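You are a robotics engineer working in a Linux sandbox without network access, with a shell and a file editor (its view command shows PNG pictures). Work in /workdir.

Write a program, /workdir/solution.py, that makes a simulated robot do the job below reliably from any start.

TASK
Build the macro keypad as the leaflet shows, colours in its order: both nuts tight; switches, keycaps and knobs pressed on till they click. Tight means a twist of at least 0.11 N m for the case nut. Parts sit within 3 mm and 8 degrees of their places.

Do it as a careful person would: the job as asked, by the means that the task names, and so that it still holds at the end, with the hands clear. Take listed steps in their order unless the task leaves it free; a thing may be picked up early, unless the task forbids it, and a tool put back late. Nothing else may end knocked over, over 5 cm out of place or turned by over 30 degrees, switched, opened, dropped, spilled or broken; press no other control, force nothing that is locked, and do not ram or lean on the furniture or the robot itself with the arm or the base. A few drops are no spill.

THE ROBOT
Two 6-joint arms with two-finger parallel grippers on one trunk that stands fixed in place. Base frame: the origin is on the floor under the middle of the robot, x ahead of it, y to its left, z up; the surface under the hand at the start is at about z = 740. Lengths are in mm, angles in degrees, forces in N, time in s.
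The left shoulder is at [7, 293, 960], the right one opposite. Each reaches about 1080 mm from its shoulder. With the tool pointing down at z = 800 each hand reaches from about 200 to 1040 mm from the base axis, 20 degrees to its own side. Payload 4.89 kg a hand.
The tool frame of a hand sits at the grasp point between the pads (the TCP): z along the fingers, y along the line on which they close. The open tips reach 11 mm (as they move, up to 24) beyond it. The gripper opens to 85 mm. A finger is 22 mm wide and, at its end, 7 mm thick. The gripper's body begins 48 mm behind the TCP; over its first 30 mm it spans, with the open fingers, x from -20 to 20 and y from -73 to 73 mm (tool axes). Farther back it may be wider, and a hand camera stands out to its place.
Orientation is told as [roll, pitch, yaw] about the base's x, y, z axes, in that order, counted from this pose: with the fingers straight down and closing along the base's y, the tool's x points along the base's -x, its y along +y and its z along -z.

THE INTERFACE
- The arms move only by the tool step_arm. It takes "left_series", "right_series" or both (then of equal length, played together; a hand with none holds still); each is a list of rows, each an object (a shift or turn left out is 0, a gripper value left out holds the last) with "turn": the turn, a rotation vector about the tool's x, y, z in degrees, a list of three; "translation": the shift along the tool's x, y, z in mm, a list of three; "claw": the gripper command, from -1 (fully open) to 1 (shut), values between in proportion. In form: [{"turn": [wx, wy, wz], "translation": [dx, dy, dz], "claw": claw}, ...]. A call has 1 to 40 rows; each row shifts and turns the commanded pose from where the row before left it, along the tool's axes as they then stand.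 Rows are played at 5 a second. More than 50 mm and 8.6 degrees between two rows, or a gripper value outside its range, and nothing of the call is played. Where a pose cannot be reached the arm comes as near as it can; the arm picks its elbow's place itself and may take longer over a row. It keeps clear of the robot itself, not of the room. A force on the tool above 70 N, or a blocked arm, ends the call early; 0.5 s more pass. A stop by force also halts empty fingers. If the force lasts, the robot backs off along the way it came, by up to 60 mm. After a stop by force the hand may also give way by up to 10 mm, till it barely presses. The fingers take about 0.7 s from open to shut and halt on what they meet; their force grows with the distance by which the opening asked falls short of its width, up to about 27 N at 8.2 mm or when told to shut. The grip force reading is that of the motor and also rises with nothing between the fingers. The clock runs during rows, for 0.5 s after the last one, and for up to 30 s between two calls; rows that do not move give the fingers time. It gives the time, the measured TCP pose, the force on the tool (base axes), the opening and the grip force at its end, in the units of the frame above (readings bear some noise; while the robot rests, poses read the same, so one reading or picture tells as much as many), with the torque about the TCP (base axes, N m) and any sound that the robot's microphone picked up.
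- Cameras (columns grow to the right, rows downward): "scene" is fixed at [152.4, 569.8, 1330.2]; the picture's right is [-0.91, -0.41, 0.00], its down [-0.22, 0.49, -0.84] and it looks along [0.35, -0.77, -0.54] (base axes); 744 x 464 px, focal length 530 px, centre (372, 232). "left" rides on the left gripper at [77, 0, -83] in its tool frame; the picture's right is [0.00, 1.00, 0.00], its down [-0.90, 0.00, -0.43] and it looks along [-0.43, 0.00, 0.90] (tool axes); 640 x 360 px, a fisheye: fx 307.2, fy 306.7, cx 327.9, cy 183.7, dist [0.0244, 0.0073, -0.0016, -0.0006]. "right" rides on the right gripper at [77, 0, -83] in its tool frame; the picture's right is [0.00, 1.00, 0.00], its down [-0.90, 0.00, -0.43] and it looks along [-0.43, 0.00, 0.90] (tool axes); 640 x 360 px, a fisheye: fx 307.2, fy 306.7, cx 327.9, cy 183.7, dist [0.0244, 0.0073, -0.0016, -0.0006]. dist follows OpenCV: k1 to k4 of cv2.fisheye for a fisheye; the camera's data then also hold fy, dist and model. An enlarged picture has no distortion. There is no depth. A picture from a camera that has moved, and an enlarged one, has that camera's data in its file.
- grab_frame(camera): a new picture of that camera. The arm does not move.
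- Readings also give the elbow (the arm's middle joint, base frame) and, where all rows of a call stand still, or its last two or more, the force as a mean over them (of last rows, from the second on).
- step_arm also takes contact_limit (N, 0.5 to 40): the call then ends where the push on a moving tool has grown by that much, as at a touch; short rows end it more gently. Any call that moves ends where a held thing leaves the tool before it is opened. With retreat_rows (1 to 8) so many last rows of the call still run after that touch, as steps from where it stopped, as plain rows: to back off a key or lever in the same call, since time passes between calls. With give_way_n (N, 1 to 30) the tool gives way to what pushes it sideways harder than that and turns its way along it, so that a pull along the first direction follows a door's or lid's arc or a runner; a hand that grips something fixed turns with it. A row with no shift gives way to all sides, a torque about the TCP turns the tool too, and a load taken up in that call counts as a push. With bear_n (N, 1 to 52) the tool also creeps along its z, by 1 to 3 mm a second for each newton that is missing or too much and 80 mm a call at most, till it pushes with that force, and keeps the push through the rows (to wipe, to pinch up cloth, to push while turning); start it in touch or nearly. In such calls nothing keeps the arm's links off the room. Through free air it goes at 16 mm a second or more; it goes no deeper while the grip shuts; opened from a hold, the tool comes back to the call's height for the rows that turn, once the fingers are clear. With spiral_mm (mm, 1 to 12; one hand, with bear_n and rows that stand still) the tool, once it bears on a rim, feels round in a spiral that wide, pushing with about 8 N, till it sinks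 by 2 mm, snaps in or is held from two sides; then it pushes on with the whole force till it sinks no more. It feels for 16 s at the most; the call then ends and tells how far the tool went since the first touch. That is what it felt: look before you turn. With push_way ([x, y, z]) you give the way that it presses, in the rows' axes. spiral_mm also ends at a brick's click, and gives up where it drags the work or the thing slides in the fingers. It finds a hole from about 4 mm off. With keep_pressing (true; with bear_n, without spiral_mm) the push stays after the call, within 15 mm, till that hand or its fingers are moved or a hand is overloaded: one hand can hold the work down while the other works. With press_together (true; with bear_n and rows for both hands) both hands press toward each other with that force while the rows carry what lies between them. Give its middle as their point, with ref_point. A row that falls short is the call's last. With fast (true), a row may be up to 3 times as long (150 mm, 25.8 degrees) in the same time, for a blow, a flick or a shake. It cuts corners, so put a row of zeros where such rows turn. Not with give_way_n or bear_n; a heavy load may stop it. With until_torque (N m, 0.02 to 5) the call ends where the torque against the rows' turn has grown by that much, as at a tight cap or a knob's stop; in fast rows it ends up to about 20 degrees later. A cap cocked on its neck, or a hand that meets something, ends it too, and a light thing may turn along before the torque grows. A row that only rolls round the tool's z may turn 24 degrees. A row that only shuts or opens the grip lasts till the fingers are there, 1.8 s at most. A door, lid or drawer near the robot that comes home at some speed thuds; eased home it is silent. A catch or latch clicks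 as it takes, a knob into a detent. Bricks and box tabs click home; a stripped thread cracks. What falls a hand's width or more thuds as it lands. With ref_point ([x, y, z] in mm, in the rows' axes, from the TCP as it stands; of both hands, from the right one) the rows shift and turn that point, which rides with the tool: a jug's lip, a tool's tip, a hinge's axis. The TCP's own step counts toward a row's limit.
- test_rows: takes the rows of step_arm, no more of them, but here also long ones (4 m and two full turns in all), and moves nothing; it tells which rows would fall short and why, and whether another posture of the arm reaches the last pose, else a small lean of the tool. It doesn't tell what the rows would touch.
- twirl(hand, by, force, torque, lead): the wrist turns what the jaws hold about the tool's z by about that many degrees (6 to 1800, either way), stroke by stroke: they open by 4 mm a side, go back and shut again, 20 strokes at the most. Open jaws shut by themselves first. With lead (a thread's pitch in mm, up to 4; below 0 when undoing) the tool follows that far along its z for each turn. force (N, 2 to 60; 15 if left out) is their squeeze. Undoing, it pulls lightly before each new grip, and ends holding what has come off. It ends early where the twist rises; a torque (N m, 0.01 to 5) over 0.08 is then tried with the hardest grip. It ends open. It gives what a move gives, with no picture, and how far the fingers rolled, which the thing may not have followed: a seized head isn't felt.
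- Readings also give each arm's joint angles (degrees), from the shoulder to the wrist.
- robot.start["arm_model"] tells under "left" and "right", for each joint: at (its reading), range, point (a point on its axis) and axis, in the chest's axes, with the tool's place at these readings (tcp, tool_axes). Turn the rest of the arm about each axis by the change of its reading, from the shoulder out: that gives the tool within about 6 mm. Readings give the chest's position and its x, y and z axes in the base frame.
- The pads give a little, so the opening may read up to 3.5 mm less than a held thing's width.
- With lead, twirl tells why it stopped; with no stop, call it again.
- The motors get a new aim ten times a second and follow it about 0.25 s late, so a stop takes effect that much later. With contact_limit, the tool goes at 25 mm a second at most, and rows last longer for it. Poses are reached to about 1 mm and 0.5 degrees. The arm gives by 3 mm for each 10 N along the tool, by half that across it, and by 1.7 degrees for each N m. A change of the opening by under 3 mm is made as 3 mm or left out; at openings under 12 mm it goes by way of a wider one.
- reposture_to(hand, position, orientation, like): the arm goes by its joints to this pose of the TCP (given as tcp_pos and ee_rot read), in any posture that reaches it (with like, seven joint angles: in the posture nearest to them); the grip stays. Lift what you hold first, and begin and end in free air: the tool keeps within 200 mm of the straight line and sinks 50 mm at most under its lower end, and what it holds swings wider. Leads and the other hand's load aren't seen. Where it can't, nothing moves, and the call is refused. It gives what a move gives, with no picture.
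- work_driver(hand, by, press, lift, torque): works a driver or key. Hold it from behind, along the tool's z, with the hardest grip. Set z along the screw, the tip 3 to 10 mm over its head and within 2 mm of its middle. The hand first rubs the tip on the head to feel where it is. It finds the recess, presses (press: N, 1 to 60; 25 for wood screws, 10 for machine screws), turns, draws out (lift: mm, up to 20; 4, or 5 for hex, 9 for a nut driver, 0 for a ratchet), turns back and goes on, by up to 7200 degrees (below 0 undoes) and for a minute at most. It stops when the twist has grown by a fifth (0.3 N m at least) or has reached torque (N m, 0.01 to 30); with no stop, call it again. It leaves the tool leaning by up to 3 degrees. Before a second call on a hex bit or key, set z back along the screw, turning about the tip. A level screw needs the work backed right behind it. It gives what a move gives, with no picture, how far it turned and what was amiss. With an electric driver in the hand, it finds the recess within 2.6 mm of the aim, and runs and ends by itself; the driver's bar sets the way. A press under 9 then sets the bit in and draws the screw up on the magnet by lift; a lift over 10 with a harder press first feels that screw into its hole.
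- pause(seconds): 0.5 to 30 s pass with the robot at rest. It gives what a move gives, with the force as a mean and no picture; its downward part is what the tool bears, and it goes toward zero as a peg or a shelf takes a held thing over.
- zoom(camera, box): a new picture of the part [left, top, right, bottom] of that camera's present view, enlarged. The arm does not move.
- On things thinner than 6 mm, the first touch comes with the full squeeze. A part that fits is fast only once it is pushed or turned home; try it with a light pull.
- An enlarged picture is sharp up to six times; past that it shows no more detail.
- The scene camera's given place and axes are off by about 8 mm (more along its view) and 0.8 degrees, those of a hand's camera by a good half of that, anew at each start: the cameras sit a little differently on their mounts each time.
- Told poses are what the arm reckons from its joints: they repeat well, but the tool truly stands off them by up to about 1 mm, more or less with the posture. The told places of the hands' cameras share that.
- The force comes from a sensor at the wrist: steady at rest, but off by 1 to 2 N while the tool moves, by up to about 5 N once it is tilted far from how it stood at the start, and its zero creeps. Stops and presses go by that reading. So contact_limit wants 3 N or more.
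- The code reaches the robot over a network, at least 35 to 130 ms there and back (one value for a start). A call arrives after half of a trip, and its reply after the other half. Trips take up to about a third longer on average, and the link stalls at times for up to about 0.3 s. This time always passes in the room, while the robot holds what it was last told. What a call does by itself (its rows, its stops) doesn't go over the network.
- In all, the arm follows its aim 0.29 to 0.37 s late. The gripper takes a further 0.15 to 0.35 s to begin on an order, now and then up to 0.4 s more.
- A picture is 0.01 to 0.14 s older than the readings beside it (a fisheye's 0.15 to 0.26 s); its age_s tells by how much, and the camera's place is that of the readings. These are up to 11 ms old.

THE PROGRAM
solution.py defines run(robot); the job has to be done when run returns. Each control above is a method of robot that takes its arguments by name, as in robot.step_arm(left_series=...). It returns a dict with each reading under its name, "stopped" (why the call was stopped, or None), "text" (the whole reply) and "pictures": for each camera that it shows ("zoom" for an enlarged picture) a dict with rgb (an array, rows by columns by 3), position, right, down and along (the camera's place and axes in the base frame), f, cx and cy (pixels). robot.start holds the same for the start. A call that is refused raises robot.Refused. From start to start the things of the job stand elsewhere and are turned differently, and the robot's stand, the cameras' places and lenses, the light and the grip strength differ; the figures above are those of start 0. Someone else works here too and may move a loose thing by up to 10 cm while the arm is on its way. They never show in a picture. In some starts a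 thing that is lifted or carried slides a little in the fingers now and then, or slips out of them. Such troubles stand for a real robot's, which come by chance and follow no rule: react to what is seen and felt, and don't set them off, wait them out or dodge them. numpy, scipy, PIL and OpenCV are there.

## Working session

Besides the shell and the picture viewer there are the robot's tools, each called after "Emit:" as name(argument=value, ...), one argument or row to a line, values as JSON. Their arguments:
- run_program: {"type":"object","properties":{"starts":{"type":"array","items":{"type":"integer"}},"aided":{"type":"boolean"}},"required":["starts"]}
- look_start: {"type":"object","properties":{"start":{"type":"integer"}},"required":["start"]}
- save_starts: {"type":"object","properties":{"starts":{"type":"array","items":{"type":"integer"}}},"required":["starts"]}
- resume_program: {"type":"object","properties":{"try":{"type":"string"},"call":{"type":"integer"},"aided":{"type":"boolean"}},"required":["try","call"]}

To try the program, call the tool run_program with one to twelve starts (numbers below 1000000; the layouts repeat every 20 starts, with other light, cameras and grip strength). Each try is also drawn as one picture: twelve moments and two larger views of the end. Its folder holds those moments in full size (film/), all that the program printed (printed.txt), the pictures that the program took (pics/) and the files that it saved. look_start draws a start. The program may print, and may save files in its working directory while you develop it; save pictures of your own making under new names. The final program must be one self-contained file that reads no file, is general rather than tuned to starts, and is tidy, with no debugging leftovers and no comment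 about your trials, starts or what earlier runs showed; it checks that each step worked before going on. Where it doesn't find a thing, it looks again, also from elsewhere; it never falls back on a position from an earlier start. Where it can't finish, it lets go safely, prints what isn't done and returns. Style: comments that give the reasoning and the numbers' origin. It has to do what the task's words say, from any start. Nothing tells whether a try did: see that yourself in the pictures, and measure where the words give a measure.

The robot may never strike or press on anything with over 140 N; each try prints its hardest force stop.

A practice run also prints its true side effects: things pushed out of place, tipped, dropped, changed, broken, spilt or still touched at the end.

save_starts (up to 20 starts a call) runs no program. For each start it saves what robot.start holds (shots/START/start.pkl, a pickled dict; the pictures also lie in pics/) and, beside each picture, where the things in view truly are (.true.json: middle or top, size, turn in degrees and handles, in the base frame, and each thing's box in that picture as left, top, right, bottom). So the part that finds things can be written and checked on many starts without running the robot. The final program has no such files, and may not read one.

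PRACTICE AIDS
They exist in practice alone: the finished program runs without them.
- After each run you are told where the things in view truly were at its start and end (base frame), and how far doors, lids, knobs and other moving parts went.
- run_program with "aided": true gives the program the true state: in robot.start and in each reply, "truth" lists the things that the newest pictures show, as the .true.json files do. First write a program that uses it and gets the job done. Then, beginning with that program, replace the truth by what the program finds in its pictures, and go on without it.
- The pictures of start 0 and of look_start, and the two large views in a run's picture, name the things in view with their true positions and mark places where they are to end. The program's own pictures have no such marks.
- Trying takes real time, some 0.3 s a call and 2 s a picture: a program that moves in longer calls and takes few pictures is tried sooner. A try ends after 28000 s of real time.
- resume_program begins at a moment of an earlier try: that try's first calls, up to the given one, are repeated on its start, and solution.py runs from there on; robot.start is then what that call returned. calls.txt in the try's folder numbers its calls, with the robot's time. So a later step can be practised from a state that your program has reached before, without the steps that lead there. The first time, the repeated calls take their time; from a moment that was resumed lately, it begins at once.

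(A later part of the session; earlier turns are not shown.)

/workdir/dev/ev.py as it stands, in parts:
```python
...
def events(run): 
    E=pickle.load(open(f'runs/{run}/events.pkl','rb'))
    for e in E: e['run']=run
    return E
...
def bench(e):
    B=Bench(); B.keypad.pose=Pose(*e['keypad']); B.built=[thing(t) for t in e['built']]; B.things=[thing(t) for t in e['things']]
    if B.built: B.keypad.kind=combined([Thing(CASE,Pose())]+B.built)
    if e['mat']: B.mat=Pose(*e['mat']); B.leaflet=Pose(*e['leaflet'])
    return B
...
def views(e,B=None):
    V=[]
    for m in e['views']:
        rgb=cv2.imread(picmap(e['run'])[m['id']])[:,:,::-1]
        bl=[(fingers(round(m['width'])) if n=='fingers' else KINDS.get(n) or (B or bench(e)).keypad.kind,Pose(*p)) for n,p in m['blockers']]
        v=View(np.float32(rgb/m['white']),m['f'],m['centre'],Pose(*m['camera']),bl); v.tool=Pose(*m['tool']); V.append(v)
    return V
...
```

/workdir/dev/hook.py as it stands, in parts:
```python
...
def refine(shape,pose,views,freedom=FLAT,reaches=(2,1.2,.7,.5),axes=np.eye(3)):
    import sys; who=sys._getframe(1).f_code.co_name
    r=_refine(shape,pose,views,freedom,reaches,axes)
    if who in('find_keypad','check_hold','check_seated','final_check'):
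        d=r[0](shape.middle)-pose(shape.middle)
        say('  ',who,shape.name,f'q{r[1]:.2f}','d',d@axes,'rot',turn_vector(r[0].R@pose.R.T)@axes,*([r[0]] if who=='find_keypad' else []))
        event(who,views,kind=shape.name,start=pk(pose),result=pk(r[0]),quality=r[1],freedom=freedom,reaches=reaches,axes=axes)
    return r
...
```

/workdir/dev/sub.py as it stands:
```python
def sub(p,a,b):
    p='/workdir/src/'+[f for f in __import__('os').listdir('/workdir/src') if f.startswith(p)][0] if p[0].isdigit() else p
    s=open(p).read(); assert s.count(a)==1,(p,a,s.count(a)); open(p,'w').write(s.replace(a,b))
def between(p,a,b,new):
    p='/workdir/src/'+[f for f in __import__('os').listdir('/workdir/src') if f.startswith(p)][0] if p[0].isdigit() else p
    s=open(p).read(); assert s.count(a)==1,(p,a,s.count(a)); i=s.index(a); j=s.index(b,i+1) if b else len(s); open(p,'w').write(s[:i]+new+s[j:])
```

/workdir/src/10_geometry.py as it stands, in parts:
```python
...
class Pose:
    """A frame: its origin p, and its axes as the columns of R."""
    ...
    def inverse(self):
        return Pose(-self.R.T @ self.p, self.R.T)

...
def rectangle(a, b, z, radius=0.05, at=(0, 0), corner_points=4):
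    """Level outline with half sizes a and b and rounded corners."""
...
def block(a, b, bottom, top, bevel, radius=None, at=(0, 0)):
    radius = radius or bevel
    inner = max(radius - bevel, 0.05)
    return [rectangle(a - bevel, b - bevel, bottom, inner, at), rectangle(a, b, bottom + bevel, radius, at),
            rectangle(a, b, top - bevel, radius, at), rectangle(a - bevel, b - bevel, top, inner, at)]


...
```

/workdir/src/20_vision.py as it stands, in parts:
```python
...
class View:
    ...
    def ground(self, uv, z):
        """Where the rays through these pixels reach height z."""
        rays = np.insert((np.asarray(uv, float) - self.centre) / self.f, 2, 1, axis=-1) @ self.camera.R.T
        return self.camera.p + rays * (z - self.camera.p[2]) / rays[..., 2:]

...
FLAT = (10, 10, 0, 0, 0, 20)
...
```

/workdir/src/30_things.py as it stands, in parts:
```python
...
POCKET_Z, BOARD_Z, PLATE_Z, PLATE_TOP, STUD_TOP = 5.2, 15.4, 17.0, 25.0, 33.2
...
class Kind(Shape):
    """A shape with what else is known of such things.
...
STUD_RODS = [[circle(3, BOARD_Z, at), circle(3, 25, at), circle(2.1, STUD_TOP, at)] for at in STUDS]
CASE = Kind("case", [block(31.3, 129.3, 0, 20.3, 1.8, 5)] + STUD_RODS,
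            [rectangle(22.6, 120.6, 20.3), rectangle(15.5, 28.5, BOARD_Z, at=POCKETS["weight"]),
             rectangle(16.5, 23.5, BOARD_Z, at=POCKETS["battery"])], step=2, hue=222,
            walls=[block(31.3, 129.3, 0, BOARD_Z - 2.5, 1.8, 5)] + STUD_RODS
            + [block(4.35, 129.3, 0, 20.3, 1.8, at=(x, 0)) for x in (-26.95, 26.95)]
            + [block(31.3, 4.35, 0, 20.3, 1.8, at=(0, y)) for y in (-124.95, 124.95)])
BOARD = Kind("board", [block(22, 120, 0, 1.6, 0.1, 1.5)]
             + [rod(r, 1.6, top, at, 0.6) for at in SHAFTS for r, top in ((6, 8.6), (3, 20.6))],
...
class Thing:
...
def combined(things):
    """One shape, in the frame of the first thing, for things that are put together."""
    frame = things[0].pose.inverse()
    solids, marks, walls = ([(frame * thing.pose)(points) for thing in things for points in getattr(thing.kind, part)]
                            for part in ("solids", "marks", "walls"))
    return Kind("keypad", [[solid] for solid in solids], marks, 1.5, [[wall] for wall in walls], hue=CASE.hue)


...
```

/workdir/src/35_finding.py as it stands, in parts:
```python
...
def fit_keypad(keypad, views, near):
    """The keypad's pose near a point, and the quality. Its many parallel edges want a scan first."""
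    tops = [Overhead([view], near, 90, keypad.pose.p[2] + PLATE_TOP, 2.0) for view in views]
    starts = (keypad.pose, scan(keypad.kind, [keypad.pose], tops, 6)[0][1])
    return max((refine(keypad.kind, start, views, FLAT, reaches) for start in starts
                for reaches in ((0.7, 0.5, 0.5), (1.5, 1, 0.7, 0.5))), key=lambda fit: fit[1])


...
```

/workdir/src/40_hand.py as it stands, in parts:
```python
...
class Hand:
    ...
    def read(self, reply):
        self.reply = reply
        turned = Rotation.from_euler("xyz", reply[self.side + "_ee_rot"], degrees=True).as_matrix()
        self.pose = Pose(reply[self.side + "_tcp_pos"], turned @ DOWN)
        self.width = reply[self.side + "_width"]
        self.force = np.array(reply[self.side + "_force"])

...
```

```bash
cd /workdir; export OMP_NUM_THREADS=1 OPENBLAS_NUM_THREADS=1; python - <<'E'
exec(open('dev/sub.py').read())
sub('30','''CASE = Kind("case", [block(31.3, 129.3, 0, 20.3, 1.8, 5)] + STUD_RODS,
''','''CASE = Kind("case", [[rectangle(27.6, 125.5, 0, 3), rectangle(30.7, 128.6, 18.6, 4.5), rectangle(29.7, 127.6, 20.3, 4)]]
            + STUD_RODS,
''')
between('30','            walls=[block(31.3','BOARD = Kind','''            walls=[block(27, 125, 0, BOARD_Z - 2.5, 1)] + STUD_RODS  # a low floor, so that the pockets show
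            + [[rectangle(2.5, 125.5, 0, at=(25.1 * s, 0)), rectangle(4, 128, 20.2, at=(26.6 * s, 0))] for s in (1, -1)]
            + [[rectangle(27.6, 2.5, 0, at=(0, 123 * s)), rectangle(30, 4, 20.2, at=(0, 124.6 * s))] for s in (1, -1)])
''')
E
cat > /tmp/t4.py <<'E'
exec(open('/workdir/dev/ev.py').read())
R=[]
for run in ('021_start3','021_start9'):
    for e in events(run):
        if e['tag']=='find_keypad':
            B=bench(e); V=views(e,B); near=V[0].ground(np.array([320,320.]),770)
            if len(V)>1: near=B.keypad.pose.p
            p,q=fit_keypad(B.keypad,V,near); p2,q2=refine(B.keypad.kind,p,V,FLAT,(1,1,.7,.7,.5))
            sh=combined([Thing(Kind('x',STUD_RODS),Pose())]+B.built[3:]) if len(B.built)>3 else B.keypad.kind
            p3,q3=refine(sh,p,V,FLAT,(1,1,.7,.7,.5)); loc=p.inverse()(near)*[0,1,0]
            print(e['views'][-1]['id'],e['views'][0]['side'][0],len(B.built),*[f'{a(loc)[:2].round(1)} {a.yaw:.2f} {b:.2f} |' for a,b in((p,q),)],*[f'{(a(loc)-p(loc))[:2].round(1)} {a.yaw:.2f} {b:.2f} |' for a,b in((p2,q2),(p3,q3))])
E
python /tmp/t4.py
```

```text
78 l 0 [708.    0.6] -0.01 0.65 | [0. 0.] -0.05 0.65 | [0. 0.] -0.05 0.65 |
85 l 0 [708.3  -1. ] -0.08 0.62 | [-0. -0.] -0.07 0.63 | [-0. -0.] -0.07 0.63 |
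95 l 1 [707.9 -90. ] -0.00 0.63 | [ 0. -0.] -0.00 0.63 | [ 0. -0.] -0.00 0.63 |
102 l 1 [708.2 -91.5] 0.07 0.65 | [ 0.  -0.1] 0.13 0.60 | [ 0.  -0.1] 0.13 0.60 |
115 l 2 [707.9 -46.9] 0.03 0.56 | [-0.  0.] 0.03 0.56 | [-0.  0.] 0.03 0.56 |
139 r 3 [707.9 -46.6] 0.00 0.68 | [-0.   0.1] -0.00 0.68 | [-0.   0.1] -0.00 0.68 |
158 r 4 [707.4  64.4] 0.10 0.61 | [-0. -0.] 0.11 0.60 | [-0. -0.] 0.12 0.71 |
166 r 4 [710.   63.4] 0.15 0.64 | [-0. -0.] 0.24 0.64 | [0.2 0. ] 0.14 0.59 |
196 r 4 [708.2  64.9] -0.23 0.61 | [ 0. -0.] -0.24 0.61 | [-0.1 -0. ] -0.18 0.71 |
273 l 4 [709.2  62.7] -0.66 0.50 | [ 0. -0.] -0.67 0.50 | [-0.8  0.1] -0.09 0.59 |
43 r 0 [ 658.1 -102.7] -0.06 0.78 | [ 0. -0.] -0.05 0.78 | [ 0. -0.] -0.05 0.78 |
50 r 0 [ 658.3 -101.3] -0.06 0.72 | [0. 0.] -0.09 0.70 | [0. 0.] -0.09 0.70 |
77 l 1 [ 658.4 -192.1] 0.13 0.86 | [-0. -0.] 0.13 0.86 | [-0. -0.] 0.13 0.86 |
84 l 1 [ 658.5 -191.2] 0.19 0.75 | [-0.  0.] 0.18 0.71 | [-0.  0.] 0.18 0.71 |
99 r 2 [ 657.9 -145.9] -0.09 0.66 | [ 0. -0.] -0.09 0.66 | [ 0. -0.] -0.09 0.66 |
121 r 3 [ 658.2 -146.3] -0.17 0.70 | [-0. -0.] -0.17 0.69 | [-0. -0.] -0.17 0.69 |
140 r 4 [658.1 -36.9] -0.01 0.68 | [0.1 0. ] -0.06 0.67 | [-0.1  0. ] 0.11 0.77 |
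148 r 4 [658.1 -36.6] -0.18 0.75 | [-0.  0.] -0.18 0.75 | [-0.3 -0. ] 0.12 0.79 |
158 r 5 [ 658.7 -255.1] 0.23 0.69 | [ 0. -0.] 0.24 0.69 | [ 0. -0.] 0.26 0.79 |
166 r 5 [ 658.3 -253.2] -0.06 0.80 | [0.  0.1] -0.05 0.76 | [ 0.1 -0.1] -0.01 0.88 |
189 r 6 [658.  -62.8] -0.12 0.65 | [-0. -0.] -0.12 0.65 | [-0.1 -0. ] -0.14 0.70 |
196 r 6 [658.2 -63.3] -0.52 0.64 | [0.2 0. ] -0.58 0.62 | [ 0.3 -0. ] -0.12 0.72 |
206 r 7 [658.5 -89. ] -0.15 0.67 | [-0.  0.] -0.16 0.67 | [-0.1 -0. ] -0.17 0.70 |
213 r 7 [658.5 -89.9] -0.25 0.72 | [-0.  0.] -0.25 0.72 | [-0.1  0. ] -0.23 0.76 |
223 r 8 [ 658.3 -108.2] -0.15 0.65 | [ 0. -0.] -0.14 0.64 | [-0.  0.] -0.13 0.67 |
230 r 8 [ 658.3 -108.5] -0.03 0.68 | [0.1 0. ] -0.19 0.67 | [0. 0.] -0.09 0.75 |
242 l 9 [ 658.2 -127.2] -0.18 0.66 | [0. 0.] -0.15 0.66 | [0.2 0. ] 0.11 0.69 |
249 l 9 [ 658.3 -127.6] 0.22 0.75 | [-0. -0.] 0.22 0.74 | [ 0. -0.] 0.24 0.79 |
259 l 10 [ 658.2 -145.6] -0.13 0.67 | [-0.  0.] -0.13 0.67 | [ 0.1 -0. ] -0.04 0.69 |
266 l 10 [ 658.5 -146.4] 0.15 0.75 | [-0.  0.] 0.15 0.74 | [0. 0.] 0.19 0.77 |
276 l 11 [ 658.3 -164.5] -0.18 0.66 | [-0. -0.] -0.19 0.66 | [0.1 0. ] -0.12 0.68 |
283 l 11 [ 658.5 -165.6] -0.08 0.73 | [-0.  0.] -0.08 0.72 | [0.1 0. ] 0.11 0.78 |
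295 r 12 [658.3 -54.7] -0.04 0.61 | [-0.  0.] -0.00 0.61 | [-0.  0.] -0.02 0.68 |
302 r 12 [658.7 -55.8] -0.34 0.64 | [ 0. -0.] -0.37 0.63 | [-0. -0.] -0.32 0.70 |
325 r 13 [658.6 -97.3] -0.20 0.61 | [ 0. -0.] -0.20 0.61 | [-0. -0.] -0.21 0.62 |
332 r 13 [658.7 -97.2] -0.28 0.66 | [-0. -0.] -0.28 0.66 | [-0. -0.] -0.27 0.66 |
342 r 14 [ 658.9 -117. ] -0.25 0.61 | [ 0. -0.] -0.25 0.61 | [-0.  0.] -0.21 0.63 |
349 r 14 [ 658.6 -115.7] -0.23 0.63 | [-0. -0.] -0.22 0.63 | [-0.1 -0. ] -0.21 0.66 |
```

```bash
cd /workdir; ls; wc -l src/*.py
```

```text
data
dev
pics
runs
shots
solution.py
src
start0
  186 src/10_geometry.py
  185 src/20_vision.py
   89 src/30_things.py
  169 src/35_finding.py
  260 src/40_hand.py
  151 src/50_bench.py
  108 src/55_moving.py
  264 src/60_handling.py
  175 src/70_job.py
 1587 total
```

```bash
cd /workdir; cat src/00*.py src/10*.py src/20*.py
```

```text
# ---------------------------------------------------------------------------------------------
# Geometry. Lengths in mm, angles in degrees.
# ---------------------------------------------------------------------------------------------

X, Y, Z = np.eye(3)
DOWN = np.diag([-1.0, 1.0, -1.0])  # the tool's axes at roll = pitch = yaw = 0


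def unit(v):
    return v / (np.linalg.norm(v, axis=-1, keepdims=True) + 1e-12)


def turn(vector):
    """Rotation matrix of a rotation vector in degrees."""
    return Rotation.from_rotvec(vector, degrees=True).as_matrix()


def turn_vector(matrix):
    return Rotation.from_matrix(matrix).as_rotvec(degrees=True)


def angle(a, b):
    return float(np.degrees(np.arctan2(np.linalg.norm(np.cross(a, b)), a @ b)))


def turn_onto(a, b):
    """The shortest rotation that takes direction a to direction b."""
    return turn(unit(np.cross(a, b)) * angle(a, b))


def wrap(degrees, period=360):
    return (degrees + period / 2) % period - period / 2


def cheapest(options, extra):
    """Of (cost, option) pairs the cheapest, once extra(option) is added to each, and its cost."""
    best, least = None, np.inf
    for cost, option in sorted(options, key=lambda pair: pair[0]):
        if cost >= least:
            break
        cost += extra(option)
        if cost < least:
            best, least = option, cost
    return best, least


class Pose:
    """A frame: its origin p, and its axes as the columns of R."""

    def __init__(self, p=(0, 0, 0), R=np.eye(3)):
        self.p, self.R = np.array(p, float), np.array(R, float)

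    def __call__(self, points):
        return np.asarray(points, float) @ self.R.T + self.p

    def __mul__(self, other):
        return Pose(self(other.p), self.R @ other.R)

    def inverse(self):
        return Pose(-self.R.T @ self.p, self.R.T)

    def shifted(self, by):
        return Pose(self.p + by, self.R)

    def back(self, by):
        """Drawn back along its own z."""
        return self.shifted(-by * self.R[:, 2])

    def turned(self, rotation, about):
        return Pose(about + rotation @ (self.p - about), rotation @ self.R)

    @property
    def tilt(self):
        return angle(self.R[:, 2], Z)

    @property
    def yaw(self):
        return float(np.degrees(np.arctan2(self.R[1, 0] - self.R[0, 1], self.R[0, 0] + self.R[1, 1])))


def rectangle(a, b, z, radius=0.05, at=(0, 0), corner_points=4):
    """Level outline with half sizes a and b and rounded corners."""
    quarter = np.repeat(np.arange(4), corner_points)
    t = np.radians(90 * quarter + np.tile(np.linspace(0, 90, corner_points), 4))
    x = (a - radius) * np.array([1, -1, -1, 1])[quarter] + radius * np.cos(t)
    y = (b - radius) * np.array([1, 1, -1, -1])[quarter] + radius * np.sin(t)
    return np.c_[at[0] + x, at[1] + y, np.full(len(t), z)]


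def circle(radius, z, at=(0, 0)):
    t = np.radians(np.arange(0, 360, 15))
    return np.c_[at[0] + radius * np.cos(t), at[1] + radius * np.sin(t), np.full(len(t), z)]


def block(a, b, bottom, top, bevel, radius=None, at=(0, 0)):
    radius = radius or bevel
    inner = max(radius - bevel, 0.05)
    return [rectangle(a - bevel, b - bevel, bottom, inner, at), rectangle(a, b, bottom + bevel, radius, at),
            rectangle(a, b, top - bevel, radius, at), rectangle(a - bevel, b - bevel, top, inner, at)]


def rod(radius, bottom, top, at=(0, 0), bevel=0.0):
    return [circle(radius, bottom, at), circle(radius, top - bevel, at), circle(radius - bevel, top, at)]


def along(loop, step):
    """Evenly spaced points on a closed line, and the line's direction at each."""
    legs = np.roll(loop, -1, 0) - loop
    lengths = np.linalg.norm(legs, axis=1)
    ends = np.r_[0, np.cumsum(lengths)]
    count = max(8, int(ends[-1] / step))
    at = (np.arange(count) + 0.5) * ends[-1] / count
    k = np.searchsorted(ends, at) - 1
    return loop[k] + legs[k] * ((at - ends[k]) / lengths[k])[:, None], unit(legs[k])


class Shape:
    """A thing's form: convex solids, and marks (closed lines such as the rims of holes).

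    The solids give the outlines. They also block fingers and sight, unless `walls` are given
    for that, as for a hollow thing.
    """

    def __init__(self, solids, marks=(), step=1.0, walls=None):
        self.step = step  # spacing of the points that are compared with a picture
        self.marks = list(marks)
        self.mark_points = [along(loop, step) for loop in marks]
        self.solids = [np.vstack(solid) for solid in solids]
        self.walls = [np.vstack(wall) for wall in walls or solids]
        self.faces = [np.unique(ConvexHull(wall).equations.round(3), axis=0) for wall in self.walls]
        self.points = np.vstack(self.solids)
        self.middle = (self.points.min(0) + self.points.max(0)) / 2
        self.radius = np.linalg.norm(self.points - self.middle, axis=1).max()

    def cloud(self):
        """Points all over the surface: 3 mm apart on a small wall, 7 mm on a large one."""
        points = []
        for wall in self.walls:
            spacing = 3 if np.ptp(wall, axis=0).max() < 45 else 7
            lines = np.vstack([np.linspace(a, b, 2 + int(np.linalg.norm(b - a) / spacing))
                               for face in wall[ConvexHull(wall).simplices] for a, b in zip(face, np.roll(face, 1, 0))])
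            lines = np.vstack([wall, lines])
            points.append(lines[np.unique(np.round(lines / spacing), axis=0, return_index=True)[1]])
        return np.vstack(points)

    def distance(self, pose, points, limit):
        """From the nearest of the points to the surface, up to a limit; negative inside."""
        points = pose.inverse()(points[np.linalg.norm(points - pose(self.middle), axis=1) < self.radius + abs(limit)])
        for wall, f in zip(self.walls, self.faces) if len(points) else ():
            near = points[((points > wall.min(0) - limit) & (points < wall.max(0) + limit)).all(1)]
            limit = (near @ f[:, :3].T + f[:, 3]).max(1).min(initial=limit)
        return limit

    def hides(self, points, eye, grow=-0.15):
        """Which points can't be seen from the eye. Shrunk a little, it doesn't hide its own skin."""
        rays = unit(eye - points)
        hidden = np.zeros(len(points), bool)
        for wall, f in zip(self.walls, self.faces):
            middle = wall.mean(0)
            near = (np.linalg.norm(np.cross(middle - points, rays), axis=1)
                    < np.linalg.norm(wall - middle, axis=1).max() + 2) & ~hidden
            height = points[near] @ f[:, :3].T + f[:, 3] - grow
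            slope = rays[near] @ f[:, :3].T
            cross = -height / np.where(np.abs(slope) < 1e-9, 1e-9, slope)
            enter = np.maximum(np.where(slope < 0, cross, 0).max(1), 0)
            hidden[near] = np.where(slope >= 0, cross, 1e9).min(1) - enter > 0.4
        return hidden

    def edges(self, pose, view):
        """Points on the outlines and marks that the shape turns to the view, and their directions."""
        lines = list(self.mark_points)
        for solid in self.solids:
            outline = cv2.convexHull(view.project(pose(solid)).astype(np.float32), returnPoints=False)
            lines.append(along(solid[outline[:, 0]], self.step))
        points, directions = (np.vstack(column) for column in zip(*lines))
        seen = ~self.hides(points, pose.inverse()(view.camera.p))
        return pose(points[seen]), directions[seen] @ pose.R.T

    def resting(self, R, middle, floor):
        """The pose with these axes, its middle over the given point and its foot on the floor."""
        p = np.r_[middle[:2], 0] - R @ self.middle
        p[2] = floor - (self.points @ R[2]).min()
        return Pose(p, R)


# ---------------------------------------------------------------------------------------------
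# Vision. A thing is found by laying its known edges over the edges in the pictures: `scan`
# tries all places and turns coarsely, `refine` then fits the pose to a fraction of a pixel.
# ---------------------------------------------------------------------------------------------

def sample(image, uv):
    return cv2.remap(image, uv[..., 0].astype(np.float32), uv[..., 1].astype(np.float32),
                     cv2.INTER_LINEAR, borderMode=cv2.BORDER_REPLICATE)


class View:
    """A pinhole picture with its camera's pose, and the (shape, pose) pairs that block its sight."""

    def __init__(self, rgb, f, centre, camera, blockers=()):
        self.rgb, self.f, self.centre, self.camera = rgb, f, np.array(centre, float), camera
        self.blockers = list(blockers)
        self.tones = {}

    def project(self, points):
        q = (points - self.camera.p) @ self.camera.R
        return self.centre + self.f * q[..., :2] / np.maximum(q[..., 2:], 1)

    def ground(self, uv, z):
        """Where the rays through these pixels reach height z."""
        rays = np.insert((np.asarray(uv, float) - self.centre) / self.f, 2, 1, axis=-1) @ self.camera.R.T
        return self.camera.p + rays * (z - self.camera.p[2]) / rays[..., 2:]

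    def scale(self, point):
        """Pixels per mm at a point."""
        return self.f / max(1.0, (point - self.camera.p) @ self.camera.R[:, 2])

    def shows(self, points):
        uv = self.project(points)
        seen = ((uv > 3) & (uv < np.array(self.rgb.shape[1::-1]) - 4)).all(1)
        for shape, pose in self.blockers:
            inverse = pose.inverse()
            seen[seen] = ~shape.hides(inverse(points[seen]), inverse(self.camera.p), 0.4)
        return seen

    def tone(self, blur):
        """The root of the colours, which evens out the contrast of dark and bright edges."""
        blur = round(max(blur, 1.0) * 2) / 2
        if blur not in self.tones:
            self.tones[blur] = cv2.GaussianBlur(np.sqrt(self.rgb.astype(np.float32) + 4), (0, 0), blur)
        return self.tones[blur]

    def cover(self, shape, pose, grow=0.0):
        """The pixels that a shape covers, grown (or shrunk) by so many mm."""
        mask = np.zeros(self.rgb.shape[:2], np.uint8)
        for solid in shape.solids:
            uv = np.clip(self.project(pose(solid)), -1e4, 1e4)
            cv2.fillConvexPoly(mask, cv2.convexHull(np.round(uv).astype(np.int32)), 1)
        size = 2 * min(40, round(abs(grow) * self.scale(pose(shape.middle)))) + 1
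        return (cv2.dilate if grow > 0 else cv2.erode)(mask, np.ones((size, size), np.uint8)) > 0

    def normals(self, points, directions):
        uv = self.project(points)
        tangent = unit(self.project(points + 0.1 * directions) - uv)
        return uv, np.c_[tangent[:, 1], -tangent[:, 0]]


class Overhead(View):
    """Views redrawn as one picture with x to the right and y up, px pixels per mm at height z.

    A single view keeps its camera's place, so that upright sides still show as they did.
    `grain` holds each pixel's edge as strength * (cos, sin) of twice its direction.
    """

    def __init__(self, views, middle, half, z, px):
        width, height = np.round(2 * px * np.broadcast_to(half, 2)).astype(int)
        eye = views[0].camera.p if len(views) == 1 else np.r_[middle[:2], 2e4]
        centre = np.array([width, height]) / 2 + px * (eye[:2] - middle[:2]) * [1, -1]
        super().__init__(None, px * (eye[2] - z), centre, Pose(eye, np.diag([1, -1, -1])))
        self.z, self.px = z, px
        points = self.ground(np.stack(np.meshgrid(np.arange(width), np.arange(height)), -1), z)
        total, weights = np.zeros((height, width, 5)), np.zeros((height, width))
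        for view in views:
            uv = view.project(points)
            clear = np.pad(np.ones(np.array(view.rgb.shape[:2]) - 8, np.uint8), 4)
            for shape, pose in view.blockers:
                clear[view.cover(shape, pose, 1.5)] = 0
            tone = sample(view.tone(0.6 * view.scale(np.r_[middle[:2], z]) / px), uv)
            dy, dx = np.gradient(tone, axis=(0, 1))
            grain = np.stack([(dx * dx - dy * dy).sum(2), (2 * dx * dy).sum(2)], -1)
            grain /= np.linalg.norm(grain, axis=2, keepdims=True) + 0.03  # well above the noise
            weight = sample(clear, uv) * unit(view.camera.p - points)[..., 2] ** 30  # the steepest look wins
            total += weight[..., None] * np.concatenate([tone ** 2 - 4, grain], -1)
            weights += weight
        total = (total / (weights[..., None] + 1e-30)).astype(np.float32)
        self.rgb, self.grain, self.clear = total[..., :3], total[..., 3:], weights > 0

    def match(self, shape, pose, reach, paint=None):
        """How well the shape fits at each shift up to `reach` mm (one figure, or x and y).

        `paint` is a picture of how well each pixel's colour suits the shape, from 0 to 1.
        """
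        uv, normal = self.normals(*shape.edges(pose, self))
        corner = np.floor(uv.min(0)).astype(int) - 4
        size = np.ceil(uv.max(0)).astype(int) + 5 - corner
        column, row = (np.round(uv).astype(int) - corner).T
        layers = self.grain if paint is None else np.dstack([self.grain, np.float32(paint)])
        pattern = np.zeros((size[1], size[0], layers.shape[2]), np.float32)
        np.add.at(pattern, (row, column, 0), (normal[:, 0] ** 2 - normal[:, 1] ** 2) / len(uv))
        np.add.at(pattern, (row, column, 1), 2 * normal[:, 0] * normal[:, 1] / len(uv))
        if paint is not None:  # the colour should be inside the outline, and not around it
            inside = cv2.fillConvexPoly(np.zeros(pattern.shape[:2]), cv2.convexHull(np.c_[column, row]), 1)
            around = cv2.dilate(inside, np.ones((7, 7))) - inside
            pattern[..., 2] = inside / inside.sum() - around / around.sum()
        margin = np.round(np.broadcast_to(reach, 2) * self.px).astype(int)
        window = cv2.warpAffine(layers, np.c_[np.eye(2), margin - corner], tuple(int(n) for n in size + 2 * margin))
        return cv2.matchTemplate(window, pattern, cv2.TM_CCORR)


def scan(shape, poses, tops, reach, paint=None):
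    """Slides each of the poses over overhead pictures; gives (score, pose), the best first."""
    results = []
    for pose in poses:
        scores = np.mean([top.match(shape, pose, reach, paint) for top in tops], axis=0)
        _, score, _, where = cv2.minMaxLoc(scores)
        shift = (where - np.array(scores.shape[::-1]) // 2) * [1, -1] / tops[0].px
        results.append((score, pose.shifted(np.r_[shift, 0])))
    return sorted(results, key=lambda result: -result[0])


def peak_of(curves, index):
    """A parabola through each curve at its index: the top's offset, the height, and if it is a top."""
    a, b, c = (curves[np.arange(len(index)), index + k] for k in (-1, 0, 1))
    return np.clip((a - c) / (2 * (a - 2 * b + c) - 1e-9), -0.5, 0.5), b, (b >= a) & (b >= c)


def nearest_edges(view, points, directions, reach):
    """For each model point: how far off (mm) the picture's edge is, which way, and its strength."""
    uv, normal = view.normals(points, directions)
    px = view.scale(points.mean(0))
    span = max(2.0, reach * px)
    step = max(0.5, span / 12)
    k = np.arange(-span - step, span + 1.5 * step, step)
    profile = sample(view.tone(max(0.1 * px, span / 8)), uv[:, None] + normal[:, None] * k[:, None])
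    slope = np.linalg.norm(profile[:, 2:] - profile[:, :-2], axis=2) / (2 * step)
    peak = (slope[:, 1:-1] >= slope[:, :-2]) & (slope[:, 1:-1] > slope[:, 2:])
    merit = peak * np.sqrt(slope[:, 1:-1]) * np.exp(-(k[2:-2] / span) ** 2)
    best = np.argmax(merit, 1) + 1
    offset, height, _ = peak_of(slope, best)
    return (k[best + 1] + step * offset) / px, normal, height * px * (merit.max(1) > 0)


# How far a first guess may be off: x, y, z (mm) and turns about them (degrees).
FLAT = (10, 10, 0, 0, 0, 20)
FREE = (10, 10, 10, 20, 20, 20)


def refine(shape, pose, views, freedom=FLAT, reaches=(2, 1.2, 0.7, 0.5), axes=np.eye(3)):
    """Fits a pose to the views. Gives it with the share of the shape's edges that were met."""
    prior = np.diag(1 / (np.r_[freedom[:3], np.radians(freedom[3:])] + 1e-5) ** 2)
    moved, quality = np.zeros(6), 0.0
    for reach in reaches:
        middle, rows = pose(shape.middle), []
        for view in views:
            points, directions = shape.edges(pose, view)
            seen = view.shows(points)
            if seen.sum() < 8:
                continue
            points = points[seen]
            offset, normal, strength = nearest_edges(view, points, directions[seen], reach)
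            q = (points - view.camera.p) @ view.camera.R
            pull = np.c_[normal, -(normal * q[:, :2]).sum(1) / q[:, 2]] @ view.camera.R.T
            pull *= view.f / q[:, 2:] / view.scale(points.mean(0))
            slack = np.full(len(points), max(0.25, 0.8 / view.scale(points.mean(0))))
            rows.append(np.c_[pull @ axes, np.cross(points - middle, pull) @ axes,
                              offset, strength / (strength + 0.5), slack])
        if not rows:
            return pose, 0.0
        rows = np.vstack(rows)
        J, offset, trust, slack = rows[:, :6], rows[:, 6], rows[:, 7], rows[:, 8]
        step = np.zeros(6)
        for _ in range(5):
            # Neighbouring points err alike, so together they count as no more than 20.
            weight = trust / (1 + ((offset - J @ step) / (reach / 3)) ** 2) / slack ** 2 * min(1, 20 / len(rows))
            step = np.linalg.solve(J.T @ (weight[:, None] * J) + prior, J.T @ (weight * offset) - prior @ moved)
        moved += step
        pose = pose.turned(turn(np.degrees(axes @ step[3:])), middle).shifted(axes @ step[:3])
        quality = float(np.mean(trust * np.exp(-0.5 * ((offset - J @ step) / slack) ** 2)))
    return pose, quality

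cat: 'src/00*.py': No such file or directory
```

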